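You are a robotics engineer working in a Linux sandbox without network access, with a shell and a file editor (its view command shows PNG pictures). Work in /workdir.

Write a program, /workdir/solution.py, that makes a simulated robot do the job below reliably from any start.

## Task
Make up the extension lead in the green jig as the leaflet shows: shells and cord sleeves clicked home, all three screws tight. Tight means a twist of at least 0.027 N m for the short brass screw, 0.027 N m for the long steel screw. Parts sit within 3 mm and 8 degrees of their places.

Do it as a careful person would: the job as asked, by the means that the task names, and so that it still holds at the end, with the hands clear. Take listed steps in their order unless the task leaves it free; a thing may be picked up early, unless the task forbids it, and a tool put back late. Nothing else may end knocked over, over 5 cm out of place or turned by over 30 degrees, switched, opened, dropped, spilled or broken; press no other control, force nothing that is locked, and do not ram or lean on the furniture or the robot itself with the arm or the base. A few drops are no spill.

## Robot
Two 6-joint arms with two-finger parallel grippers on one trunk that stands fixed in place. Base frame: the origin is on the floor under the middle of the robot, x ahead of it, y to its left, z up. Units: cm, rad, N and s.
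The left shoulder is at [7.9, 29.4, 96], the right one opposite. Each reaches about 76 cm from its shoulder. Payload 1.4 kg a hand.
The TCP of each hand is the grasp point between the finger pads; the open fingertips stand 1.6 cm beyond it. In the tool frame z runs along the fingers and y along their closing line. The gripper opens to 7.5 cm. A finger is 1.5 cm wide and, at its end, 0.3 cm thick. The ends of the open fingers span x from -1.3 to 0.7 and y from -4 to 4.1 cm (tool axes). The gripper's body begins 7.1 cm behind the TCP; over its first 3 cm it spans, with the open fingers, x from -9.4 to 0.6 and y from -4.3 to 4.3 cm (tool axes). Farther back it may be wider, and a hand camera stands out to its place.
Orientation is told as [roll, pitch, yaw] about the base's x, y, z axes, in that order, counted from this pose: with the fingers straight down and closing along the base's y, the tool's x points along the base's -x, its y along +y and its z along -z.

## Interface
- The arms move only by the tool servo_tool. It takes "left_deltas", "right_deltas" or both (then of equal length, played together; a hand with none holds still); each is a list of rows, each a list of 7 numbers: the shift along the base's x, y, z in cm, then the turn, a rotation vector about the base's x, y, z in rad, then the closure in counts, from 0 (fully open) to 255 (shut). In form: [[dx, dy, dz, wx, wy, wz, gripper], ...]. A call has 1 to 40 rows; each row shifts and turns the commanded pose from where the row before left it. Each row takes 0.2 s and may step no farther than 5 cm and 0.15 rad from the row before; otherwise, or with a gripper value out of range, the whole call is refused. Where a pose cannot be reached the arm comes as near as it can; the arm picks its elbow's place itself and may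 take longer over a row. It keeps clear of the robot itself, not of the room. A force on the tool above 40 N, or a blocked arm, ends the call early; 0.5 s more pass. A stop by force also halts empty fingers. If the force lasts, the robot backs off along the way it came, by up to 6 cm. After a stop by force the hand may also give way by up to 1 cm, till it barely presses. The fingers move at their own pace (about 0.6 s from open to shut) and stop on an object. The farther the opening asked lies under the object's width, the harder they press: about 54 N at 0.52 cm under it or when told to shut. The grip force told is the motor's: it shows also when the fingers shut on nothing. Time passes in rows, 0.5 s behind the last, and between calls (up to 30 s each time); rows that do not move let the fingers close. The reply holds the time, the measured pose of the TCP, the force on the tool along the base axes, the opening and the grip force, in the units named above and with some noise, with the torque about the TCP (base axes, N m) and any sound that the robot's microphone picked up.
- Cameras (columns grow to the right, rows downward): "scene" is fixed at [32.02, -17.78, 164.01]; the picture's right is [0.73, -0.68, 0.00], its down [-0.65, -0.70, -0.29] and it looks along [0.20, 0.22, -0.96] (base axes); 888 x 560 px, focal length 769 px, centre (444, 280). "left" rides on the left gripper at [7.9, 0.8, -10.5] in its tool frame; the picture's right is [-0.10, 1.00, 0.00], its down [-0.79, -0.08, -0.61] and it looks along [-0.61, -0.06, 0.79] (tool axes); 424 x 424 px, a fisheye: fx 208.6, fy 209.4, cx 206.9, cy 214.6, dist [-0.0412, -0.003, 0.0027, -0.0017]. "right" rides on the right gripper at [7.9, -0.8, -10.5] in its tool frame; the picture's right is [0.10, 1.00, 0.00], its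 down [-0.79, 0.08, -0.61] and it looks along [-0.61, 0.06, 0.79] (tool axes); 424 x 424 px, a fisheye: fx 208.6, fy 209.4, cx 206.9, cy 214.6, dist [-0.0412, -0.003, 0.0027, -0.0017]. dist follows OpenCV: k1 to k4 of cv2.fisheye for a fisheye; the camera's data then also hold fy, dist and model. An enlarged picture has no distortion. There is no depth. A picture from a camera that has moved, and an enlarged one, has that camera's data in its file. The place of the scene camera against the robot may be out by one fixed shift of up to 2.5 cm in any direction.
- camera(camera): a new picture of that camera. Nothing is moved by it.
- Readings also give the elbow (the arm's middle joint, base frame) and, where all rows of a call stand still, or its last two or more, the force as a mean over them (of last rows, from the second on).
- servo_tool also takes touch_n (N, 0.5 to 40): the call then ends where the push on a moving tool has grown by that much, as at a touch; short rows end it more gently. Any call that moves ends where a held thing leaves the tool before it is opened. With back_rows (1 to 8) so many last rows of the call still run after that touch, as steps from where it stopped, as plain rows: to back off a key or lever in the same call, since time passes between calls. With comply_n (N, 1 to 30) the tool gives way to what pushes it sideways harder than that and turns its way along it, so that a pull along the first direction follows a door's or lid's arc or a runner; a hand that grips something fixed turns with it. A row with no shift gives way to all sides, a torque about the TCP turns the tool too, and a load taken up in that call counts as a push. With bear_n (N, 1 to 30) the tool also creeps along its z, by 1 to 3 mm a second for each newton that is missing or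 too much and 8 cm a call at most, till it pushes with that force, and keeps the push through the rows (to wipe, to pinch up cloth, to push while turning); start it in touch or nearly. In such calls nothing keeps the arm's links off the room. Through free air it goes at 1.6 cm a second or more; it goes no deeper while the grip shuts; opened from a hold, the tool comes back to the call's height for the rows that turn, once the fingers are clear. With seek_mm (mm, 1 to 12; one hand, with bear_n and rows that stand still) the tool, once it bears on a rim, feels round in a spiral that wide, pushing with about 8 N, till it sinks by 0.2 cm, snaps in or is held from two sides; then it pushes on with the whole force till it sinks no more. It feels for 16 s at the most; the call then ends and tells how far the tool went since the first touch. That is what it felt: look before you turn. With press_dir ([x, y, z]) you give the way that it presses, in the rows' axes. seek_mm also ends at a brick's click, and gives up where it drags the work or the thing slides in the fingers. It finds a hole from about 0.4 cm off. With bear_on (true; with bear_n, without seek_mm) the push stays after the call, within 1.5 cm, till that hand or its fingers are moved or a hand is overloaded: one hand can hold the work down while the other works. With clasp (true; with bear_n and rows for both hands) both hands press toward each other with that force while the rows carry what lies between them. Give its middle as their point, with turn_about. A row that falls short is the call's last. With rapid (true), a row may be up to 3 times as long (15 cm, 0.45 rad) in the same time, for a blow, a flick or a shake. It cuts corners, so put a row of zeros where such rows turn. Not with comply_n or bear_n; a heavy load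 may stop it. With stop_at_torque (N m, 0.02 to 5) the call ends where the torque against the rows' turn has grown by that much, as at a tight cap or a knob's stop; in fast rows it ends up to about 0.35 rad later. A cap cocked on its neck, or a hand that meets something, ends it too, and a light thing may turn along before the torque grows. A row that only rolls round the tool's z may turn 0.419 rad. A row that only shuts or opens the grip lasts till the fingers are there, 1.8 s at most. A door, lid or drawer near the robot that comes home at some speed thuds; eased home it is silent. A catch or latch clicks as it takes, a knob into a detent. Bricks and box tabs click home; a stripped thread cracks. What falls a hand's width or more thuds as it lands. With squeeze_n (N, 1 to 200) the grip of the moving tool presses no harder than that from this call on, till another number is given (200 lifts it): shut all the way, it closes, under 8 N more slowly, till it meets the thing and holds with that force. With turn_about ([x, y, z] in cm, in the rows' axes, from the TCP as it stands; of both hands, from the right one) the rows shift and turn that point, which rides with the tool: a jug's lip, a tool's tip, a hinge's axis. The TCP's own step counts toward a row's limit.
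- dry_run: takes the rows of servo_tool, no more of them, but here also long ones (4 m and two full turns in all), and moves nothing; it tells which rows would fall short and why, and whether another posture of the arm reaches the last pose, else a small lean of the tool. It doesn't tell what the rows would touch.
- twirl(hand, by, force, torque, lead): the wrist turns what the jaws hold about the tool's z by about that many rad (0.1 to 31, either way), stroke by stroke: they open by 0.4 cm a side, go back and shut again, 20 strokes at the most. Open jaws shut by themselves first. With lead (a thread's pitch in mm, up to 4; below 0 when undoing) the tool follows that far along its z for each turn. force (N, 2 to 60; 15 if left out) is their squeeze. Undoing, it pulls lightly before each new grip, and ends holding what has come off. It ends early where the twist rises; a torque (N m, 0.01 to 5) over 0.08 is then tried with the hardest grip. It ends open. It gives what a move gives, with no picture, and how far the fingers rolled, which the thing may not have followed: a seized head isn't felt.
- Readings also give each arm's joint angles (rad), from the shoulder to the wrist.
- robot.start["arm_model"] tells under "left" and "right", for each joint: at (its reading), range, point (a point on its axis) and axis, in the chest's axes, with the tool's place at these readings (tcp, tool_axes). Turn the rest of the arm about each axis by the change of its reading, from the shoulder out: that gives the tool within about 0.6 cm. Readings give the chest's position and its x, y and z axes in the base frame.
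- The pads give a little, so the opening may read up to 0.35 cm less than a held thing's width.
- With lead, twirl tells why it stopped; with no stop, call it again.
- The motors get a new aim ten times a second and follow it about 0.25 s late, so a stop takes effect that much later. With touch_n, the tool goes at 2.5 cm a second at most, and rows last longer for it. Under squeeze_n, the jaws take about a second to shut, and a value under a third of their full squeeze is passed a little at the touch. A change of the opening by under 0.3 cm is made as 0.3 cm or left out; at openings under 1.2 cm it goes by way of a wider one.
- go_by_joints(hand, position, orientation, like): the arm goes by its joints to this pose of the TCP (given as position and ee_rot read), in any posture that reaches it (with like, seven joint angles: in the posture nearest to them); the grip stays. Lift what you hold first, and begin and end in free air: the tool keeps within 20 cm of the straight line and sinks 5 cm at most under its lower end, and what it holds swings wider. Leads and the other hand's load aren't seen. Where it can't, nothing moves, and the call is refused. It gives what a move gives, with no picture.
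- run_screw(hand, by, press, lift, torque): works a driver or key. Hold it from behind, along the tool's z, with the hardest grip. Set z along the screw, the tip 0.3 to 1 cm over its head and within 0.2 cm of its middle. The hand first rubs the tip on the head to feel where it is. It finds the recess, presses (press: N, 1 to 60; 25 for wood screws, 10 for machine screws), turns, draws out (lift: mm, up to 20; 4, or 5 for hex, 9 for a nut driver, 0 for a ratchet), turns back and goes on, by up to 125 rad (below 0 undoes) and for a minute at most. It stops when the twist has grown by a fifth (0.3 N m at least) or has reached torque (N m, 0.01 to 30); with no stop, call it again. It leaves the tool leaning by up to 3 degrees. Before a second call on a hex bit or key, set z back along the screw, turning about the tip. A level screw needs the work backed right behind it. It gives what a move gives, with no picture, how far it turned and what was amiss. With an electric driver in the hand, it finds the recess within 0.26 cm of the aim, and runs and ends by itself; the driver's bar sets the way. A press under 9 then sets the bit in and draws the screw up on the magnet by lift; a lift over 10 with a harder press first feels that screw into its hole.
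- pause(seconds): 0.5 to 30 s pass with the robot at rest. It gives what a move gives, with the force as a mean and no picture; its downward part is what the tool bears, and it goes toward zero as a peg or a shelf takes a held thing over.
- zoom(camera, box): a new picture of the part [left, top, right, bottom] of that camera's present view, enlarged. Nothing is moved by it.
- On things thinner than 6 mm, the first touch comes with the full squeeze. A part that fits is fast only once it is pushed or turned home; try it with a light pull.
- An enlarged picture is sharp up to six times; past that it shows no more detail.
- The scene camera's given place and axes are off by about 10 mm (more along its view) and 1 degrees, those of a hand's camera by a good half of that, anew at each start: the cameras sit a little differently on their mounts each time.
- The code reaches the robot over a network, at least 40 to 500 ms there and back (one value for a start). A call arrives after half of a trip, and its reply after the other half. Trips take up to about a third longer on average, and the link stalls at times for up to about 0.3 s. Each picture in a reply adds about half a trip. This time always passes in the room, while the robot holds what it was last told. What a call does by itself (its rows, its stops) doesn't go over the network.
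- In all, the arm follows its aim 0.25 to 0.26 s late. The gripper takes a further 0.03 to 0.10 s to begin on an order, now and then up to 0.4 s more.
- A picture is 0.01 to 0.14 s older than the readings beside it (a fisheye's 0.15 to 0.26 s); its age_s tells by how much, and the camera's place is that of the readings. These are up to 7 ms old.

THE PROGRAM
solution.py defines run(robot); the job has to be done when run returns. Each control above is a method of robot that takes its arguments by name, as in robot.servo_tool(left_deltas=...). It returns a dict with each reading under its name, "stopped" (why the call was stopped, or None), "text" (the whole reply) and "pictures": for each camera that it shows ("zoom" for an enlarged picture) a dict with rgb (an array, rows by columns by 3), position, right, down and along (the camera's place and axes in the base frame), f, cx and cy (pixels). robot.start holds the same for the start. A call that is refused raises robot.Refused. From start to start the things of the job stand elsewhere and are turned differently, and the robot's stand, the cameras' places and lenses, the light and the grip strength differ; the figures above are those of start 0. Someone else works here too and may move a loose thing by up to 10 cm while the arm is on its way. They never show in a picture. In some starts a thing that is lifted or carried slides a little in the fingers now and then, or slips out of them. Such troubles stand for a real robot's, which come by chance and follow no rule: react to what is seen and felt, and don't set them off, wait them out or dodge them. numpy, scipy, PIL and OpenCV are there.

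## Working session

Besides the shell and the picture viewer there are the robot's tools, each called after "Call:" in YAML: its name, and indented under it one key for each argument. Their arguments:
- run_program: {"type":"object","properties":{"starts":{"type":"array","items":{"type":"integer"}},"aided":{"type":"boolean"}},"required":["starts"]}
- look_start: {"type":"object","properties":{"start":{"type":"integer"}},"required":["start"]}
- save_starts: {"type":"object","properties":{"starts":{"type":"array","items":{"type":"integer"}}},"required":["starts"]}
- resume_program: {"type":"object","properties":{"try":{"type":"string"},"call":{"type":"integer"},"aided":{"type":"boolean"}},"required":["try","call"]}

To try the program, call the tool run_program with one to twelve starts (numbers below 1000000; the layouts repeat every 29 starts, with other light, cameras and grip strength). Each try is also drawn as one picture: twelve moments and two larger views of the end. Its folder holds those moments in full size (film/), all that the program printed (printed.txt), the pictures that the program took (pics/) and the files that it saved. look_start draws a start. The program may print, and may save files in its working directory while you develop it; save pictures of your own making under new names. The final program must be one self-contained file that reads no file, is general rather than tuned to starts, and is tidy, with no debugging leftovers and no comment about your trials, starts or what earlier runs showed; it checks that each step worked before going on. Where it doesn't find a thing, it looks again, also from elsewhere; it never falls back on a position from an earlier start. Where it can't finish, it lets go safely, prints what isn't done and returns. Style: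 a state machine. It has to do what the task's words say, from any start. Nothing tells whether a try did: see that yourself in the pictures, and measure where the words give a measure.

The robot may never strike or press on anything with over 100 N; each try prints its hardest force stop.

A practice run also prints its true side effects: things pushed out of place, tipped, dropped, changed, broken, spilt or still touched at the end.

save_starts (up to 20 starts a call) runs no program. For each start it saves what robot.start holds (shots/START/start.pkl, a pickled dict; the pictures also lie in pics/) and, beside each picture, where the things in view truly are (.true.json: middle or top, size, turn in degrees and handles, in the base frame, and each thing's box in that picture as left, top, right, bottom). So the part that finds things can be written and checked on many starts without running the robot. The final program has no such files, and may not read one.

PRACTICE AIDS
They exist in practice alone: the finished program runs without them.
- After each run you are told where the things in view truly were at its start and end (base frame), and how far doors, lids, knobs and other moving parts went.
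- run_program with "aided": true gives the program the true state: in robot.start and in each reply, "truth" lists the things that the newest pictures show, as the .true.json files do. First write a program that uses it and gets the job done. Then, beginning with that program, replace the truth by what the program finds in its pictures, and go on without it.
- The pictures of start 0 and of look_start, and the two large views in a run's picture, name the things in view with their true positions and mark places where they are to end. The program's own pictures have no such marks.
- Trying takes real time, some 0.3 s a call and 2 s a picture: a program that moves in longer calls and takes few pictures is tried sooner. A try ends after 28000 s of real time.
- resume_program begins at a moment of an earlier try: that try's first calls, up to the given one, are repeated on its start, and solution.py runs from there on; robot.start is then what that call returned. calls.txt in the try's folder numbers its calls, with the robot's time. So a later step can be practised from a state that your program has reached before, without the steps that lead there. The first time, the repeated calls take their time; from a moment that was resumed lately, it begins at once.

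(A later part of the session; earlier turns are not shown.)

```bash
cd /workdir; wc -l src/*.py; ls; ls runs | tail -20
```

```text
   301 src/arm.py
   335 src/cell.py
   271 src/detect.py
   161 src/driving.py
   422 src/fit.py
    87 src/grips.py
    39 src/hand.py
   227 src/handling.py
   245 src/job.py
   138 src/kin.py
   171 src/parts.py
   128 src/passing.py
   183 src/plan.py
    69 src/search.py
  2777 total
__pycache__
a2.py
a3.py
an.py
big.py
cal1.py
cal2.py
cal3.py
cams1.pkl
cams2.pkl
cams3.pkl
crop.py
dbg.py
dev.py
ed.py
exp.py
finger.pkl
finger2.pkl
fit5.pkl
hm.py
last.sh
lg.sh
mock.py
mont.py
objs.pkl
olddbg.py
oldfit.py
pfit.py
pics
plot.py
pm.py
reg1.py
reg2.py
reg3.py
reg4.py
reg5.py
replay.py
rs.sh
runs
runs_off
shots
show.py
solution.py
src
start0
study.py
t1.py
t2.py
t3.py
t4.py
t5.py
t6.py
t7.py
t8.py
t9.py
tru.py
v1.py
v2.py
v3.py
v4.py
v5.py
v6.py
040_start0
041_start0
042_start0
043_start0
044_start0
045_start0
046_start12
046_start13
047_start0
047_start7
048_start0
049_start0
050_start0
051_start0
052_start0
053_start0
054_start0
055_start0
056_start0
057_start0
```

```bash
cd /workdir; cat src/job.py src/plan.py src/grips.py
```

```text
from driving import *

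# ---------------------------------------------------------------- the job, as a state machine

Step = namedtuple("Step", "kind onto seats mouth drops spots", defaults=[()])
POLES = (POLE_Y, -POLE_Y)
BLOCK, PLUG, BLOCK_LID, PLUG_LID = "cream lower shell", "white lower shell", "cream upper shell", "white upper shell"
NECK_SPOTS = [(x, 0, 0.14) for x in (-0.6, -0.45, -0.8)]

# A part begins to enter at the mouth's height above its seat, is let go within the drops above it, and is pressed at the spots.
LEAFLET = [
    Step(BLOCK, "jig", [(0, BLOCK_Y, JIG_SEAT)], 1.25, (0, 0.6)),
    Step(PLUG, "jig", [(PLUG_X, PLUG_Y, JIG_SEAT)], 1.05, (0, 0.5)),
    *[Step("prong", PLUG, [(-2.25, y, 0.55) for y in POLES], 0.5, (0, 0.2))] * 2,
    *[Step("rail", BLOCK, [(RAIL_X, y, 0.75) for y in POLES], 0.7, (0, 0.3))] * 2,
    Step("black sleeve", BLOCK, [(5.02, 0, 0.86)], 0.45, (0, 0.1), NECK_SPOTS),
    Step("white sleeve", PLUG, [(2.07, 0, 0.66)], 0.45, (0, 0.1), NECK_SPOTS),
    Step(BLOCK_LID, BLOCK, [(0, 0, BLOCK_SEAM)], 0.6, (0, 0.4), [(x, 0, 1.13) for x in (-0.5, 2.6, -3.0)]),
    Step(PLUG_LID, PLUG, [(0, 0, PLUG_SEAM)], 0.5, (0, 0.3), [(x, 0, 0.66) for x in (0.15, -1.1, 0.8)]),
    *[Step("steel screw", BLOCK_LID, [(x, 0, 1.37) for x in BLOCK_SCREWS], 1.56, (0.44, 0.64))] * 2,
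    Step("brass screw", PLUG_LID, [(PLUG_SCREW, 0, 0.9)], 1.2, (0.3, 0.6)),
]
SCATTERED = ((BLOCK_LID, 1), ("rail", 2), ("prong", 2), ("brass screw", 1), ("steel screw", 2))
TROUBLES_PER_STEP = 8

State = Enum("State", "SURVEY NEXT FIND PICK ROUTE PASS LAY SEAT CHECK PRESS DRAG FETCH TIGHTEN STOW RESTORE RECOVER FINISH END")


class Job(Driving):
    def __init__(self, robot):
        super().__init__(robot)
        self.todo, self.seated, self.tight = list(LEAFLET), [], []
        self.part = self.grip = self.route = self.how = self.seat = self.trouble = self.failed = self.jig_home = None
        self.last_seen, self.troubles, self.stowed, self.state = np.array([-24.0, -2.0, 0.0]), 0, True, State.SURVEY

    def run(self):
        while self.state is not State.END:
            self.note("state", self.state.name)
            try:
                self.state = getattr(self, "on_" + self.state.name.lower())()
            except (Stuck, self.robot.Refused) as trouble:
                self.note("trouble", trouble)
                self.trouble, self.failed, self.troubles = trouble, self.state, self.troubles + 1
                self.state = State.FINISH if self.troubles > TROUBLES_PER_STEP else State.RECOVER

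    @property
    def holder(self):
        return next((arm for arm in self.arms.values() if arm.held is not None), None)

    @property
    def wanted(self):
        return self.todo[0].kind if self.todo else "screwdriver"

    @property
    def slack_screws(self):
        return [part for part in self.seated if part.kind.endswith("screw") and part not in self.tight]

    def loose(self, kind):
        return [part for part in self.parts if part.kind == kind and part not in self.seated]

    def goal(self):
        step = self.todo[0]
        onto = next(body for body in [self.jig] + self.seated if body.kind == step.onto)
        taken = [part.T[:3, 3] for part in self.seated if part.parent is onto]
        free = [seat for seat in step.seats if all(np.linalg.norm(place - seat) > 0.7 for place in taken)]
        return Goal(onto, [shift(*seat) @ S for seat in free for S in likenesses(step.kind)], step.mouth, step.drops)

    def onward(self):
        """The state that takes up the work from where it stands."""
        if self.todo:
            return State.PICK if self.holder is None else State.ROUTE
        if self.slack_screws:
            return State.DRAG if self.holder is None and self.jig_home is None and self.drag_needed(self.slack_screws) is not None else State.FETCH
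        if not self.stowed:
            return State.FETCH if self.holder is None else State.STOW
        return State.FINISH if self.jig_home is None else State.RESTORE

    def step_done(self):
        self.seated.append(self.part)
        self.todo.pop(0)
        return State.NEXT

    # ---- states

    def on_survey(self):
        left, right = self.arms["left"], self.arms["right"]
        right.follow([PARKED])
        self.register(left)
        left.follow([PARKED])
        self.register(right)
        self.parts = [Part(kind, T).doubt((0.05, 0.05, 0.03, 0.01, 0.01, 0.01)) for kind, T in HOMES.items()]
        self.learn_arm(right, [(0, 0, 0), (12, 0, 0), (-12, -3, 0), (0, 0, 0)])
        self.learn_arm(left, [(-14, -3, 0), (-26, -3, 0), (-4, -3, 0), (-20, -4, 0)])
        for arm in (left, right):
            self.calibrate_fingers(arm)
        shots = self.scan([tile for tile in TILES if -45 < tile[0] < 0 and tile[1] < 7])
        for kind, count in SCATTERED:
            self.locate(kind, shots, count)
        return State.NEXT

    def on_next(self):
        self.part, self.troubles, self.berth = self.holder and self.holder.held, 0, BERTH
        return self.onward()

    def on_find(self):
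        """Look for a part of the present step, in widening rings round where it was last seen."""
        distances = np.linalg.norm((TILES - self.last_seen)[:, :2], axis=1)
        for near, far in ((-1, 7), (7, 15), (15, 28), (28, np.inf)):
            if self.locate(self.wanted, self.scan([tile for tile, d in zip(TILES, distances) if near < d <= far])):
                return self.onward()
        raise Stuck("no %s is to be seen" % self.wanted)

    def on_pick(self):
        routes = [Route(self, part, self.goal()) for part in self.loose(self.todo[0].kind)]
        if not routes:
            return State.FIND
        _, hold, self.route = min(((*route.first_hold(), route) for route in routes), key=lambda option: option[0])
        self.part = self.route.part
        if hold is None:
            raise Stuck("the fingers cannot get at the %s" % self.part.kind)
        self.grip = hold.grip
        self.pick(self.part, hold)
        return State.ROUTE

    def on_route(self):
        arm = self.holder
        if "screw" in self.part.kind:
            self.inspect(arm)
        self.route = self.route or Route(self, self.part, self.goal())
        name, self.how = self.route.next_step(arm)
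        return State[name]

    def on_pass(self):
        self.grip = self.how.grip
        self.hand_over(self.holder, self.how)
        return State.ROUTE

    def on_lay(self):
        hold, place = self.how
        self.put(hold, self.board, place, 0.6)
        return State.PICK

    def on_seat(self):
        hold, self.seat = self.how
        self.put(hold, self.route.goal.onto, self.seat, self.todo[0].mouth)
        self.route = self.how = None
        return State.CHECK

    def on_check(self):
        step, off = self.todo[0], twist(inv(self.seat) @ self.part.T)
        self.note("check", step.kind, off)
        if np.hypot(*off[:2]) > 0.2 or off[2] > (0.55 if step.spots else 0.17) or np.hypot(*off[3:5]) > (0.4 if "sleeve" in step.kind else 0.14):
            raise Stuck("the %s does not sit in its place" % step.kind)
        return State.PRESS if step.spots else self.step_done()

    def on_press(self):
        if not any(self.press(self.part, spot) for spot in self.todo[0].spots):
            raise Stuck("the %s does not click" % self.part.kind)
        return self.step_done()

    def on_drag(self):
        way, home = self.drag_needed(self.slack_screws), self.jig.T[:3, 3]
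        self.drag_jig(home + way)
        self.jig_home = home
        return State.NEXT

    def on_fetch(self):
        if self.holder is None:
            self.part = next(iter(self.loose("screwdriver")), None)
            if self.part is None:
                return State.FIND
            hold, self.stowed = self.driver_hold(self.part.world), False
            if hold is None:
                raise Stuck("the fingers cannot get at the screwdriver")
            self.pick(self.part, hold, 25, 6.0)
        if not self.slack_screws:
            return State.STOW
        if self.holder.side == "left":
            self.pass_driver(self.holder)
        return State.TIGHTEN

    def on_tighten(self):
        screw = self.slack_screws[0]
        self.tighten(screw)
        self.tight.append(screw)
        return State.NEXT

    def on_stow(self):
        if self.holder.side == "right":
            self.pass_driver(self.holder)
        self.stow_driver()
        if np.linalg.norm(self.part.middle - apply(HOMES["screwdriver"], self.part.solid.middle)) > 1.5:
            raise Stuck("the screwdriver does not stand in its holder")
        self.stowed = True
        return State.NEXT

    def on_restore(self):
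        self.drag_jig(self.jig_home)
        self.jig_home = None
        return State.NEXT

    def on_recover(self):
        """Get the hands clear, see what has become of the part in work, and go on from there."""
        arm, self.route = self.holder, None
        if arm is not None and arm.emptied:
            self.part.attach(None)
            self.last_seen, arm.held = self.part.middle * (1, 1, 0), None
            self.parts.remove(self.part)
        for each in self.arms.values():
            self.withdraw(each)
        if self.failed is State.SURVEY:
            return State.SURVEY
        if isinstance(self.trouble, Crowded):
            self.berth += 1.5
        elif self.todo and self.grip is not None:
            shun(self.wanted, self.grip)
        if self.holder is not None and self.failed in (State.ROUTE, State.RECOVER):
            self.set_down(self.holder)
        if self.holder is not None:
            self.park(self.other(self.holder))
            self.inspect(self.holder)
        elif self.part in self.parts:
            self.last_seen = self.part.middle
            self.revisit(self.part)
        return self.onward()

    def on_finish(self):
        """Let go of what is held, take the hands away, and tell what is not done."""
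        for arm in self.arms.values():
            with suppress(Stuck, self.robot.Refused):
                if arm.held is not None and not arm.emptied:
                    self.stow_driver() if arm.side == "left" and not self.todo else self.set_down(arm)
        for arm in self.arms.values():
            arm.held = None
            with suppress(Stuck, self.robot.Refused):
                self.withdraw(arm)
                self.park(arm)
        undone = ["%s not fitted" % step.kind for step in self.todo] + ["%s not tight" % screw.kind for screw in self.slack_screws]
        undone += ["screwdriver not put back"] * (not self.stowed) + ["jig not put back"] * (self.jig_home is not None)
        print("Not done (%s): %s." % (self.trouble, ", ".join(undone)) if undone else "The extension lead is made up.")
        return State.END


def run(robot):
    Job(robot).run()
from passing import *

# ---------------------------------------------------------------- choosing grips and ways

MAP_CORNER, MAP_CELL = np.array([-60.0, -22.0]), 0.2
PASS_COST, STAGE_COST = 0.8, 1.6


class Goal:
    """The seats of a part on another body, the height above them at which it enters, and those at which it may be let go."""

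    def __init__(self, onto, seats, mouth, drops):
        self.onto, self.seats, self.mouth, self.drops = onto, seats, mouth, np.arange(drops[0], drops[1] + 0.01, 0.1)


def reach(arm, P, grip):
    """What a grip on a part at P costs at the least."""
    return np.inf if grip.T[:3, 2] @ P[2, :3] > -0.4 else strain(arm, P @ grip.T, raised(P @ grip.T, HOVER))


class Planner(Passing):
    def heights(self, *but):
        """A function that tells the height of the highest known thing at each point."""
        grid = np.full((220, 500), TABLE_Z, np.float32)
        pieces = [apply(b.world, piece) for b in self.obstacles(self.room, *but) for piece in b.solid.pieces]
        for corners in sorted(pieces, key=lambda c: c[:, 2].max()):
            outline = cv2.convexHull(np.round((corners[:, :2] - MAP_CORNER) / MAP_CELL).astype(np.int32))
            cv2.fillConvexPoly(grid, outline, float(corners[:, 2].max()))

        def height(points):
            cells = np.clip(np.round((np.asarray(points)[..., :2] - MAP_CORNER) / MAP_CELL).astype(int), 0, (499, 219))
            return grid[cells[..., 1], cells[..., 0]]
        return height

    def stages(self, part, R):
        """Poses, each with a cost, in which the part could lie, resting like that, free and level on the board or the jig."""
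        height, rest = self.heights(part), lying(part.kind, R)
        half = apply(rest, part.solid.corners).max(0)[:2]
        grid = np.array(list(product(*(np.linspace(-1, 1, int(4 * h) + 8) for h in half), [0])))
        spots = np.array(list(product(np.arange(-29, 4.1, 0.5), np.arange(-9, 6.1, 0.5), [0])))
        spots[:, 2] = height(spots)
        spots = spots[(np.abs(spots[:, 2]) < 0.1) | (np.abs(spots[:, 2] - JIG_SEAT) < 0.1)]

        def levels(size, yaw):
            return height(spots[:, None] + (grid * np.r_[size, 0]) @ rz(yaw).T) - spots[:, 2:]

        poses = []
        for yaw in np.radians(np.arange(0, 180, 30)):
            around = [levels(half + margin, yaw) for margin in (0.3, 0.7, 1.1, 1.5)]
            room = sum((level.max(1) < 0.05) * (0.5 + 0.5 * (level.min(1) > -0.05)) for level in around)
            room *= np.abs(levels(np.maximum(0.7 * half, np.minimum(half + 0.6, 1.2)), yaw)).max(1) < 0.05
            cost, taken = 0.3 * (4 - room) + 0.2 * (spots[:, 2] < 1), []
            for k in np.argsort(cost)[:np.count_nonzero(room)]:
                if room[k] and len(taken) < 5 and all(np.linalg.norm(spots[k] - spot) > 6 for spot in taken):
                    taken.append(spots[k])
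                    poses += [(cost[k], pose(rz(yaw + turn), spots[k]) @ rest) for turn in (0, np.pi)]
        return poses

    def set_down(self, arm):
        """Lay the held part on a free place, however it lies between the fingers."""
        part, options = arm.held, []
        places = sorted(self.stages(part, rests(part.kind)[0]), key=lambda place: place[0])[:40:2]
        for (cost, P), yaw, pitch in product(places, np.radians(np.arange(0, 360, 45)), PITCHES):
            T = pose(rz(yaw) @ DOWN @ ry(pitch))
            corners = [apply(*pair) for pair in ((T @ part.T, part.solid.corners), (T, FINGERS[1].corners))]
            middle, ground = apply(T @ part.T, part.solid.middle), apply(P, part.solid.corners)[:, 2].min()
            lowest = np.vstack(corners)[:, 2].min()
            T = shift(*(apply(P, part.solid.middle) - middle)[:2], ground + 0.2 - lowest) @ T
            options.append((cost + middle[2] - lowest, T))

        def judge(item):
            cost, T = item
            cost += strain(arm, T, raised(T, HOVER))
            return cost < np.inf and gap(arm.solids(T, arm.width + 1.2, True), self.obstacles(), 0.1) >= 0.1 and (cost, T)

        T = cheapest([(option[0], option) for option in options], judge)[1]
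        if T is None:
            raise Stuck("there is no place for the %s" % part.kind)
        self.go(arm, raised(T, HOVER))
        arm.ease(arm.lower(T, within=0.25))
        self.let_go(arm, arm.width + 1.2)


class Route:
    """Finds the cheapest way for a part to its goal: with one grip, from hand to hand, or by laying it down between."""

    def __init__(self, cell, part, goal):
        self.cell, self.part, self.goal = cell, part, goal
        self.pairs = list(product(cell.arms.values(), GRIPS[part.kind]))
        self.finish, self.passing, self.least, self.stages = map(cache, (self.finish, self.passing, self.least, self.stages))

    def least(self, arm, grip):
        return min(reach(arm, self.goal.onto.world @ seat, grip) for seat in self.goal.seats)

    def bound(self, arm, grip):
        return min(self.least(arm, grip), PASS_COST + 0.5)

    def finish(self, arm, grip):
        """The cost, and the Hold and the seat, for seating the part with this grip."""
        def judge(seat):
            hold = self.cell.hold(arm, self.part, self.goal.onto.world @ seat, grip, self.goal.drops)
            return hold and (hold.cost, (hold, seat))

        return cheapest([(reach(arm, self.goal.onto.world @ seat, grip), seat) for seat in self.goal.seats], judge)

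    def passing(self, giver, give, need=0.4):
        """The cost and the Meeting for passing the part to a grip with which the other hand can seat it."""
        taker = self.cell.other(giver)

        def judge(item):
            grip, S = item
            cost = PASS_COST + grip.cost + self.finish(taker, grip)[0]
            meeting = cost < np.inf and self.cell.meeting(self.part, giver, give, Grip(S @ grip.T, grip.width), need)
            return meeting and (cost + meeting.cost, meeting)

        options = [(PASS_COST + 0.5 + grip.cost + self.least(taker, grip) + 0.5 * abs((S @ grip.T)[:3, 2] @ give.T[:3, 2]), (grip, S))
                   for grip, S in product(GRIPS[self.part.kind], likenesses(self.part.kind))]
        return cheapest(options, judge)

    def onward(self, arm, grip):
        cost = self.finish(arm, grip)[0]
        return cost if cost < PASS_COST + 1 else min(cost, self.passing(arm, grip)[0])

    def taking(self, P):
        """The cost and the Hold for taking the part at P, so that it need not be laid down again."""
        def judge(pair):
            hold = self.cell.hold(pair[0], self.part, P, pair[1], PICK_DROPS)
            return hold and (hold.cost + pair[1].cost + self.onward(*pair), hold)

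        options = [(grip.cost + reach(arm, P, grip), (arm, grip)) for arm, grip in self.pairs]
        return cheapest([(cost + self.bound(*pair), pair) for cost, pair in options if cost < np.inf], judge)

    def stages(self, k):
        """Places where the part could lie in its k-th way, each with a lower bound of what it costs from there."""
        found = []
        for cost, P in self.cell.stages(self.part, rests(self.part.kind)[k]):
            options = [(grip.cost + reach(arm, P, grip), (arm, grip)) for arm, grip in self.pairs if grip.cost < 1.2]
            options = [(own + self.bound(*pair), (own, pair)) for own, pair in options if own < np.inf]
            found.append((cost, cheapest(options, lambda item: (item[0] + self.onward(*item[1]), item))[0], P))
        return found

    def laying(self, arm, grip, limit=np.inf):
        """The cost, and the Hold and the part's pose, for laying it down from this grip where it can be taken better."""
        def judge(item):
            cost, P, S = item
            hold = self.cell.hold(arm, self.part, P @ S, grip, np.arange(0, 0.7, 0.1))
            return hold and (STAGE_COST + cost + hold.cost + self.taking(P)[0], (hold, P @ S))

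        options = []
        for k, R in enumerate(rests(self.part.kind)):
            S = min(likenesses(self.part.kind), key=lambda S: (R @ S[:3, :3] @ grip.T[:3, 2])[2])
            if (R @ S[:3, :3] @ grip.T[:3, 2])[2] < -0.5:
                options += [(STAGE_COST + cost + ahead + reach(arm, P @ S, grip), (cost, P, S)) for cost, ahead, P in self.stages(k)]
        return cheapest(options, judge, limit, 3)

    def first_hold(self):
        """The cost, and the Hold with which to take the part where it lies (or None)."""
        P = self.part.world
        cost, best = self.taking(P)
        if cost > STAGE_COST + 0.8:
            for arm in self.cell.arms.values():
                options = sorted(((grip.cost + reach(arm, P, grip), grip) for grip in GRIPS[self.part.kind]), key=lambda o: o[0])
                holds = filter(None, (self.cell.hold(arm, self.part, P, grip, PICK_DROPS) for bound, grip in options if bound < np.inf))
                for hold in islice(holds, 3):
                    own = hold.cost + hold.grip.cost
                    cost, best = min((cost, best), (own + self.laying(arm, hold.grip, cost - own)[0], hold), key=lambda o: o[0])
        self.cell.note("route", self.part.kind, cost)
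        return cost, best

    def next_step(self, arm):
        """What to do with the held part: ("SEAT", (Hold, seat)), ("PASS", Meeting) or ("LAY", (Hold, pose))."""
        present, meant = arm.present_grip(), arm.meant_grip
        near = np.linalg.norm(twist(inv(meant.T) @ present.T) * (1, 1, 1, 2, 2, 2)) < 0.25
        for grip in [meant, present][::1 if near else -1]:
            steps = [("SEAT", *self.finish(arm, grip))]
            if steps[0][1] > PASS_COST + 1.5:
                steps.append(("PASS", *self.passing(arm, grip, 0.4 if grip is meant else 0.15)))
                steps.append(("LAY", *self.laying(arm, grip, min(step[1] for step in steps) - 0.7)))
            name, cost, how = min(steps, key=lambda step: step[1])
            self.cell.note("step", name, cost, near)
            if cost < np.inf:
                return name, how
        raise Stuck("the %s cannot be taken on as it is held" % self.part.kind)
from arm import *

# ---------------------------------------------------------------- ways to hold each part

FINGER_OUTLINE = np.array([(EDGE_X, -1.0), (EDGE_X, 1.46), (0.54, TIP_Z), (-0.45, TIP_Z), (-0.95, 1.08)])
PITCHES, STEEP = np.radians([0, -12, 12, -24, 24, -34, 34]), np.radians([-24, -32, -40, -46])


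def pad_point(pitch, depth):
    """The middle of the finger's pad (tool axes) at that height over the finger's lowest corner."""
    down, side = np.array([-np.sin(pitch), np.cos(pitch)]), np.array([np.cos(pitch), np.sin(pitch)])
    rim = np.vstack([np.linspace(a, b, 40) for a, b in zip(FINGER_OUTLINE[:-1], FINGER_OUTLINE[1:])])
    level = (rim @ down).max() - depth
    under = rim[rim @ down >= level] @ side
    x, z = level * down + (under.min() + under.max()) / 2 * side
    return np.array([x, 0, z])


def pinches(middles, half, across, downs, depth, cost=0.0, pitches=PITCHES, rolls=(0,), flips=(1, -1)):
    """Grips on a block-shaped place of a part; the fingers reach that deep past the face they come in by."""
    axes = {"x": np.eye(3)[0], "y": np.eye(3)[1], "z": np.eye(3)[2]}
    width = 2 * np.dot(half, axes[across])
    for middle, name, flip, roll, pitch in product(middles, downs.split(), flips, np.radians(rolls), pitches):
        y, z = flip * axes[across], axes[name[1]] * (1 if name[0] == "+" else -1)
        reach = max(depth, 0.3 + width / 2 * abs(np.sin(roll))) if roll else depth
        point = middle + z * (0.55 * reach - abs(np.dot(half, z)))
        R = np.c_[np.cross(y, z), y, z] @ rx(roll) @ ry(pitch)
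        yield Grip(pose(R, point - R @ pad_point(pitch, 0.45 * reach)), width, cost + 1.5 * (pitch - 0.1) ** 2 + 9 * abs(roll))


def shell_grips(xs, half, depth):
    middles = [(x, 0, half[2]) for x in xs]
    return [*pinches(middles, half, "y", "-z", depth, rolls=(0, -4, 4, -8, 8, -13, 13)), *pinches(middles, half, "y", "+z", depth, 0.5),
            *pinches(middles, half, "z", "-y +y", 0.9, 0.5)]


def screw_grips(length):
    head, half, wide = [(0, 0, -0.13)], (0.27, 0.27, 0.13), np.radians([0, -12, 12, -24, 24, -36, 34, -48])
    return [*pinches(head, half, "y", "-z", 0.42, 0, wide, flips=(1,)), *pinches([(0, 0, -0.17)], half, "y", "-x", 0.46, 0, np.radians([-36, -42])),
            *pinches([(0, 0, 0.35 - length)], (0.145, 0.145, 0.4), "y", "-x", 0.26), *pinches(head, half, "y", "-x", 0.46, 0.5)]


def prong_grips():
    pin, block = [(-0.35, 0, 0.15), (-0.6, 0, 0.15)], [(1.0, 0, 0.0)]
    return [*pinches(pin, (0.6, 0.2, 0.2), "y", "-z +z", 0.34), *pinches(block, (0.35, 0.25, 0.35), "y", "-z +z", 0.52, 0.3),
            *pinches(block, (0.35, 0.25, 0.35), "z", "-y +y", 0.38, 0.3), *pinches(pin, (0.6, 0.2, 0.2), "z", "-y +y", 0.34, 0.4)]


def rail_grips():
    clips, half = [(x, 0, 0.0) for x in (0, -2.8, 2.8)], (0.4, 0.21, 0.555)
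    grips = [*pinches(clips, half, "y", "-z +z", 0.4), *pinches(clips, half, "z", "-y +y", 0.33)]
    for grip in grips:
        grip.cost += 0.15 * abs(grip.T[0, 3])
    return grips


def sleeve_grips():
    half = (0.6, 0.44, 0.45)
    return [*pinches([(0.55, 0, 0)], half, "y", "-z", 0.62), *pinches([(0.9, 0, 0)], half, "y", "-z", 0.62, 0.6),
            *pinches([(1.25, 0, 0)], half, "y", "+z", 0.62, 0.5),
            *pinches([(1.25, 0, 0)], half, "z", "-y +y", 0.62, 0.5)]


GRIPS = {
    "cream lower shell": [*shell_grips((0, -2.4, 2.4), (0.6, 1.83, 0.45), 0.62),
                          *pinches([(x, 0, 0.45) for x in BLOCK_SCREWS], (0.38, 0.38, 0.45), "x", "-z", 0.5, 0.5, STEEP)],
    "cream upper shell": shell_grips((0, -2.4, 2.4), (0.6, 1.85, 0.565), 0.75),
    "white lower shell": [*shell_grips((-0.55, -0.25), (0.6, 1.37, 0.34), 0.48),
                          *pinches([(PLUG_SCREW, 0, 0.34)], (0.38, 0.38, 0.34), "x", "-z", 0.38, 0.5, STEEP)],
    "white upper shell": shell_grips((-0.55, -0.25), (0.6, 1.37, 0.34), 0.5),
    "black sleeve": sleeve_grips(), "white sleeve": sleeve_grips(), "prong": prong_grips(), "rail": rail_grips(),
    "steel screw": screw_grips(1.8), "brass screw": screw_grips(1.4),
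    "jig": [*pinches([(x, BLOCK_Y, 2.3) for x in (4.1, -4.1)], (0.2, 2.3, 0.5), "y", "-z", 0.85)],
}


def shun(kind, failed):
    """Make the grips dearer that are like one that has failed."""
    for grip in GRIPS.get(kind, ()):
        if any(np.linalg.norm(twist(inv(S @ grip.T) @ failed.T) * (1, 1, 1, 3, 3, 3)) < 0.6 for S in likenesses(kind)):
            grip.cost += 0.5


# The screwdriver is fetched by its neck from the side, and worked on the roll joint's axis, deep between the fingers.
SIDEWAYS = ry(-1.22) @ DOWN @ rz(np.pi)
FETCHING_GRIP = Grip(pose(SIDEWAYS, (0, 0, 7.4) - SIDEWAYS @ (-0.1, 0, 0.8)), 1.9)
WORKING_GRIP = Grip(pose(DOWN, (0, 0, 13.4) - DOWN @ (-TCP_OFFSET, 0, -5.4)), 1.66)
```

```bash
cd /workdir; cat src/handling.py src/passing.py
```

```text
from search import *

# ---------------------------------------------------------------- taking parts up and putting them down

HOVER, SQUEEZE, PUSHES = 2.2, 15, (6, 11, 15, 18, 21, 24, 27, 30)
PICK_DROPS = (0, 0.04, 0.08)


class Hold:
    """An arm with a grip on a part: the hand's pose, how far it stays too high, the opening to come and go with, the cost."""

    def __init__(self, arm, grip, T, drop, opening, cost):
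        self.arm, self.grip, self.T, self.drop, self.opening, self.cost = arm, grip, T, drop, opening, cost


def fits(width, grip):
    """Whether fingers that have shut to that width can have the part between them."""
    return max(grip.width - 0.4, 0.35 * grip.width) < width < grip.width + 0.2


def sideways(T):
    return T[2, 2] > -0.39


def way_out(T):
    """Upward, but along the faces of the fingers; backward for a hand that comes from the side."""
    return -T[:3, 2] if sideways(T) else unit(UP - T[2, 1] * T[:3, 1])


def backed(T, distance):
    return shift(*distance * way_out(T)) @ T


def strain(arm, *poses):
    """A cost for coming near the arm's limits at these poses; infinite beyond them."""
    cost = 0.0
    for T in poses:
        q = arm.joints_for(T)
        if slack(q) < 0.04 or q[2] < 0.42:
            return np.inf
        cost = max(cost, 0.4 / np.sin(min(q[2] - FORE_BEND, 1.5)) - 0.4 + 3 * max(0, 0.12 - slack(q)))
    return cost


class Handling(Finder):
    def hold(self, arm, part, P, grip, drops=(0,)):
        """The Hold for this grip on the part if it were at P (or so little above it), or None."""
        if grip.T[:3, 2] @ P[2, :3] > -0.4 or strain(arm, P @ grip.T, raised(P @ grip.T, HOVER)) == np.inf:
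            return None
        things = self.obstacles(part)
        for drop in drops:
            T = raised(P @ grip.T, drop)
            if gap(arm.solids(T, grip.width), things, 0.1) < 0.05:
                continue
            beside = things + [Body(raised(P, drop), part.solid)]
            rooms = []
            for margin in (0.55, 0.35, 0.22):
                room = 0.25
                for height in (0.2, 0.9, 1.8):
                    room = room > 0.04 and gap(arm.solids(backed(T, height), grip.width + 2 * margin), beside, room)
                if room > 0.04 and gap(arm.solids(T, grip.width + 2 * margin)[:2], beside, 0.1) > 0.02:
                    rooms.append((4 * max(0, 0.2 - room) + 0.55 - margin, margin))
                    if room >= 0.2:
                        break
            if rooms:
                cost, margin = min(rooms)
                return Hold(arm, grip, T, drop, grip.width + 2 * margin, cost + strain(arm, T, raised(T, HOVER)) + 1.5 * (drop - drops[0]))
        return None

    def sight(self, arms, part, radius=None, also=(), point=None, search=False):
        """Look from one or both hands at a part that should be about where it is known to be, and place it better."""
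        point, radius = part.middle if point is None else point, radius or part.solid.radius + 1.5
        shots, cov = [(arm, arm.picture(point, radius)) for arm in arms], part.cov
        holder = next((arm for arm in self.arms.values() if arm.held is part), None)
        for attempt, search in enumerate((search, True)):
            fit = self.fit(shots, [part, *also], search)
            if attempt == 0 and fit.lengths(self.jig)[1] > 250 and fit.share(self.jig) < 0.28:
                fit.undo()
                self.find_jig(arms[-1])
                fit = self.fit(shots, [part, *also], search)
            if len(shots) > 1 and fit.share(None, shots[1][1]) < 0.35:
                fit.undo()
                shots = shots[:1]
                fit = self.fit(shots, [part, *also], search)
            if fit.share() > 0.33 and fit.evidence(part) > (4 if holder is None else -1.5):
                self.accept(fit)
                return fit
            fit.undo()
            if holder is None:
                part.doubt((0.4, 0.4, 0.1, 0.03, 0.03, 0.15), pose(None, part.middle))
            else:
                part.doubt((0.3, 0.02, 0.3, 0.02, 0.2, 0.02), holder.T @ shift(0, 0, 1))
        part.cov = cov
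        raise Lost("the %s is not where it was" % part.kind)

    def eyes(self, arm, part, P, T):
        """The hands that watch the part at P while this hand is at T."""
        points = apply(P, part.solid.outline[::len(part.solid.outline) // 40])
        return [arm] + [self.other(arm)] * self.post_spotter(arm, apply(P, part.solid.middle), T, points)

    def grasp(self, part, hold, squeeze):
        """Shut the fingers on a part; tells the hands that watch it, and by what motion the hand missed its grip."""
        arm, grip = hold.arm, hold.grip
        arm.grip(hold.opening)
        self.go(arm, backed(part.world @ grip.T, HOVER))
        eyes = self.eyes(arm, part, part.world, part.world @ grip.T)
        arm.settle(backed(part.world @ grip.T, HOVER - 0.4), within=(0.25, 0.25, 0.3), angle=0.03)
        part.doubt((0.06, 0.06, 0.02, 0.01, 0.01, 0.02), pose(None, part.middle))
        self.sight(eyes, part)
        arm.settle(backed(part.world @ grip.T, 0.8), within=(0.1, 0.1, 0.15), angle=0.02)
        self.sight(eyes, part)
        T = raised(part.world @ grip.T, hold.drop)
        touches = gap(arm.solids(raised(T, -0.12), hold.opening), self.obstacles(part), 0.1) < 0.02
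        if sideways(T):
            arm.settle(T, within=0.07, angle=0.025)
        else:
            arm.lower(raised(T, -0.15 * touches))
        off = twist(inv(part.world @ grip.T) @ arm.T)
        arm.grip(0, squeeze)
        self.note("shut", off, arm.width, grip.width, arm.grip_force)
        if not fits(arm.width, grip):
            arm.grip(hold.opening)
            arm.glide(shift(*HOVER * way_out(arm.T)))
            raise Lost("the fingers missed the %s" % part.kind)
        return eyes, off

    def pick(self, part, hold, squeeze=SQUEEZE, lift=3.0):
        arm, grip = hold.arm, hold.grip
        eyes, off = self.grasp(part, hold, squeeze)
        arm.take_over(part, grip, off, (0.07, 0.03, 0.07, 0.03, 0.03, 0.015))
        arm.rise(lift)
        if grip.width > 0.8:
            self.sight(eyes, part)

    def let_go(self, arm, opening, onto=None):
        part, arm.held = arm.held, None
        part.attach(onto)
        arm.grip(opening)
        arm.glide(shift(*(HOVER + 0.4) * way_out(arm.T)), step=0.4)
        part.doubt((0.1, 0.1, 0.15, 0.04, 0.04, 0.04), pose(None, part.middle), anew=True)

    def put(self, hold, onto, seat, mouth):
        """Lower the held part onto its seat on another body; it begins to enter at the mouth's height above it."""
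        arm = hold.arm
        part, drop = arm.held, hold.drop

        def aim(height):
            return raised(onto.world @ seat, height) @ inv(part.T)

        def point():
            return apply(part.T, np.r_[part.solid.middle[:2], part.solid.low[2]])

        self.go(arm, aim(mouth + 1.2))
        eyes = self.eyes(arm, part, raised(onto.world @ seat, mouth), aim(mouth))
        arm.settle(aim(mouth + 0.7), point(), within=(0.25, 0.25, 0.25), angle=0.03)
        self.sight(eyes, part, also=[onto])
        arm.settle(aim(mouth + 0.2), point(), within=(0.06, 0.06, 0.1))
        self.sight(eyes, part, also=[onto])
        arm.settle(aim(mouth + 0.1), point(), within=(0.05, 0.05, 0.15))
        arm.ease(arm.lower(aim(drop + 0.1), point()))
        self.note("put", arm.miss(aim(drop), point()), arm.force)
        self.let_go(arm, hold.opening, onto)
        self.jog_jig()
        part.T = seat
        self.sight(eyes, part, also=[onto])
        self.note("seat", part.kind, twist(inv(seat) @ part.T))

    def withdraw(self, arm):
        """Draw a hand back from the other hand, or up from whatever it is near."""
        other = self.other(arm)
        solids = arm.solids(arm.T, loaded=True)
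        if arm.held is None and gap(solids, other.bodies + [other.held] * (other.held is not None), 1.5) < 1.5:
            arm.glide(shift(*-4.0 * arm.T[:3, 2]), step=0.4)
        elif gap(solids, self.obstacles(), 1.5) < 1.5:
            arm.glide(shift(*3.0 * (way_out(arm.T) if arm.held is None else UP)), step=0.4)

    def presser(self, spot):
        """The arm, and its pose and fingertip's point, for pressing on a spot with shut fingers."""
        def judge(item):
            cost, arm, T, point = item
            room = gap(arm.solids(raised(T, 0.25), 0.0), self.obstacles(), 0.2)
            return room > 0.03 and (cost + 4 * (0.2 - room), (arm, T, point))

        options = []
        for arm, yaw, pitch in product(self.arms.values(), np.radians(np.arange(0, 360, 30)), np.radians([0, -12, 12, -24, 24])):
            R, point = rz(yaw) @ DOWN @ ry(pitch), pad_point(pitch, 0.03)
            T = pose(R, spot - R @ point)
            cost = strain(arm, T, raised(T, HOVER)) + 3 * (pitch - 0.1) ** 2
            if cost < np.inf:
                q = arm.joints_for(T)
                yielding = np.abs(jacobian(arm.side, q, apply(forward(arm.side, q), point))[2] / STIFFNESS).max()
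                cost += 0.1 * np.abs(q - arm.q).sum() + max(0, 0.35 - slack(q)) + 5 * max(0, yielding - 0.6)
                options.append((cost, (cost, arm, T, point)))
        best = cheapest(options, judge)[1]
        if best is None:
            raise Stuck("no fingertip gets at the place to be pressed")
        return best

    def push_home(self, arm, point):
        """Push the hand's point straight down, harder and harder, till something clicks; tells whether it did."""
        led, clicks = np.zeros(6), arm.clicks
        for force in PUSHES:
            step = arm.give(-force * UP, point) - led
            stopped = arm.lead(step, 4, 2)
            led = 0 * led if stopped else led + step
            self.note("press", force, arm.force, apply(arm.T, point))
            if stopped or arm.clicks > clicks:
                break
        arm.lead(-led, 6)
        self.jog_jig()
        return arm.clicks > clicks

    def press(self, part, spot):
        """Press on a spot of a part (its own axes) with shut fingers; tells whether it clicked."""
        arm, T, point = self.presser(apply(part.world, spot))
        arm.grip(0, SQUEEZE)
        self.go(arm, raised(T, 1.6))
        for height, within in ((1.2, 0.25), (0.5, 0.07)):
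            arm.settle(raised(T, height), point, within=(within, within, 0.3), angle=0.03)
            self.sight([arm], part, also=[part.parent])
            T = shift(*apply(part.world, spot) - apply(T, point)) @ T
        arm.lower(raised(T, -0.1), point, 0.1)
        clicked = self.push_home(arm, point)
        arm.rise(HOVER)
        part.doubt((0.05, 0.05, 0.2, 0.04, 0.04, 0.02), pose(None, part.middle), anew=True)
        self.sight([arm], part, also=[part.parent])
        return clicked
from handling import *

# ---------------------------------------------------------------- passing a part from hand to hand

STANDOFF = 4.5


class Meeting:
    """The taking hand's grip, the part's pose in the air, the play that each hand opens by, and the cost."""

    def __init__(self, grip, P, play, cost):
        self.grip, self.P, self.play, self.cost = grip, P, play, cost


def drawn_back(T, distance):
    return T @ shift(0, 0, -distance)


class Passing(Handling):
    def rendezvous(self, part, hands):
        """The cost and the pose of the part in the air before the robot, for two hands at given poses on it."""
        across = unit(hands["right"][:3, 2] - hands["left"][:3, 2])
        frame = np.c_[across, np.linalg.svd([across])[2][1:].T]
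        frame[:, 2] *= np.linalg.det(frame)
        middle = (hands["left"][:3, 3] + hands["right"][:3, 3]) / 2
        robot = self.arms["right"].base[:3, 3]
        options = []
        for z, yaw, tilt, spin in product((10, 16), (0, -0.5, 0.5), (0, -0.5, 0.5), np.radians(np.arange(0, 360, 24))):
            R = rz(np.pi + yaw) @ ry(tilt) @ rx(spin) @ frame.T
            P, cost = pose(R, (robot[0], min(-6, robot[1] + 43), z) - R @ middle), 0.0
            for side, T in hands.items():
                T = P @ T
                q = self.arms[side].joints_for(T) if T[2, 2] < 0.1 and cost < np.inf else None
                cost += np.inf if slack(q) < 0.12 else 0.5 * (1 + T[2, 2]) ** 2 + 2 * max(0, 0.45 - slack(q)) + max(0, 1.2 - q[2])
            if cost < np.inf:
                options.append((cost, (cost, P)))

        def judge(item):
            cost, P = item
            things = self.obstacles(part)
            poses = [(self.arms[side], drawn_back(P @ T, back)) for side, T in hands.items() for back in (0, STANDOFF)]
            if any(slack(arm.joints_for(T)) < 0.05 or gap(arm.solids(T, OPEN) + [(P, part.solid)], things, 2) < 2 for arm, T in poses):
                return None
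            room = apart(*(arm.balls(arm.joints_for(T), 3.0) for arm, T in poses[::2]))
            self.note("room", room)
            return room > self.berth - 2.5 and (cost + 0.3 * max(0, 3 - room), P)

        return cheapest(options, judge)

    def inspect(self, arm):
        """Show the held part to the other hand's camera from the side, to learn how it lies between the fingers."""
        part, other = arm.held, self.other(arm)
        point = (apply(part.T, part.solid.middle) + (0, 0, 1)) / 2
        aim = unit(other.camera.T[:3, :3] @ (0, -0.32, 1))
        level = ry(np.arctan2(-aim[0], aim[2]))
        options = []
        for facing, spin in product((1, -1), np.radians([0, 60, 120, 180, 240, 300])):
            R = rx(facing * 1.3) @ rz(spin) @ level
            T = pose(R, point - (17 + part.solid.radius) * R @ aim - R @ other.camera.T[:3, 3])
            if gap(other.solids(T, OPEN), [Body(*pair) for pair in arm.solids(np.eye(4), loaded=True)], 2.5) >= 2.5:
                options.append((abs(T[2, 2]), T))

        def judge(T):
            cost, P = self.rendezvous(part, {arm.side: inv(part.T), other.side: inv(part.T) @ T})
            return P is not None and (cost, (P @ inv(part.T), T))

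        held, T = cheapest(options, judge)[1]
        other.grip(OPEN)
        self.go(arm, held)
        self.travel(other, other.joints_for(held @ T))
        part.doubt((0.1, 0.01, 0.1, 0.02, 0.15, 0.01), arm.T @ shift(0, 0, TIP_Z - 0.3))
        for turn in (0, 0.6):
            if turn:
                arm.follow([arm.q + (0, 0, 0, 0, 0, -turn * np.sign(arm.q[5]))])
            arm.loosen()
            self.sight([other], part, part.solid.radius + 2.2, point=apply(arm.T, point), search=True)

    def room_between(self, part, holder, held, mover, grip, play, need):
        """The room that a hand has to come to its grip on a part, or leave it, beside the hand that holds it."""
        there = [Body(*pair) for pair in holder.solids(held.T, held.width)]
        room = 0.8
        for back in (0, 1, 2.2, STANDOFF):
            solids = mover.solids(drawn_back(grip.T, back), grip.width + 2 * play)
            room = gap(solids, there, room)
            if room < need or gap(solids[:2], [Body(np.eye(4), part.solid)], 0.2) < 0.15:
                return 0.0
        return room

    def meeting(self, part, giver, give, take, need=0.12):
        """Where the giver, with its grip, can pass the part to the other hand's grip; or None."""
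        taker = self.other(giver)
        if np.linalg.norm(take.T[:3, 2] - give.T[:3, 2]) < 0.6 or np.linalg.norm((take.T - give.T)[:3] @ (0, 0, 1.1, 1)) < 1:
            return None
        rooms = []
        for play in (0.55, 0.35):
            room = self.room_between(part, giver, give, taker, take, play, need)
            rooms.append((room and min(room, self.room_between(part, taker, take, giver, give, play, need)), play))
        room, play = max(rooms, key=lambda r: r[0] + 0.3 * r[1] * (r[0] > 0))
        if room == 0:
            return None
        cost, P = self.rendezvous(part, {giver.side: give.T, taker.side: take.T})
        tips = apply(take.T, box(-0.4, 0.5, -take.width / 2 - play, take.width / 2 + play, 0, 1))
        eye = (give.T @ giver.camera.T)[:3, 3]
        blind = 1 - self.visible(eye, tips, giver.solids(give.T, give.width)[:2])
        return None if P is None else Meeting(take, P, play, 0.4 * cost + 2 * (0.8 - room) + 0.55 - play + 0.6 * blind)

    def hand_over(self, giver, meeting, squeeze=SQUEEZE):
        part, taker, give, take = giver.held, self.other(giver), giver.present_grip(), meeting.grip
        taker.grip(take.width + 2 * meeting.play)
        self.go(giver, meeting.P @ inv(part.T))
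        self.travel(taker, taker.joints_for(drawn_back(part.world @ take.T, STANDOFF)))
        for arm in (giver, taker):
            arm.loosen()
        for back, within in ((STANDOFF, 0.5), (2.0, 0.15), (0.9, 0.08)):
            taker.settle(drawn_back(part.world @ take.T, back), within=within, angle=0.03)
            between_hands = (apply(giver.T, (0, 0, 1)) + apply(taker.T, (0, 0, 1))) / 2
            self.sight([taker, giver], part, 2.6 + back / 2 + 0.3 * part.solid.radius, point=between_hands, search=back == STANDOFF)
        taker.settle(part.world @ take.T, within=0.06, angle=0.025)
        off = twist(inv(part.world @ take.T) @ taker.T)
        taker.grip(0, squeeze)
        self.note("taken", off, taker.width, take.width, taker.grip_force)
        if not fits(taker.width, take):
            taker.grip(take.width + 2 * meeting.play)
            raise Stuck("the %s hand missed the %s" % (taker.side, part.kind))
        giver.grip(give.width + 2 * meeting.play)
        giver.held = None
        taker.take_over(part, take, off, (0.07, 0.03, 0.07, 0.04, 0.06, 0.015))
        giver.glide(shift(*-STANDOFF * giver.T[:3, 2]), step=0.4)
```

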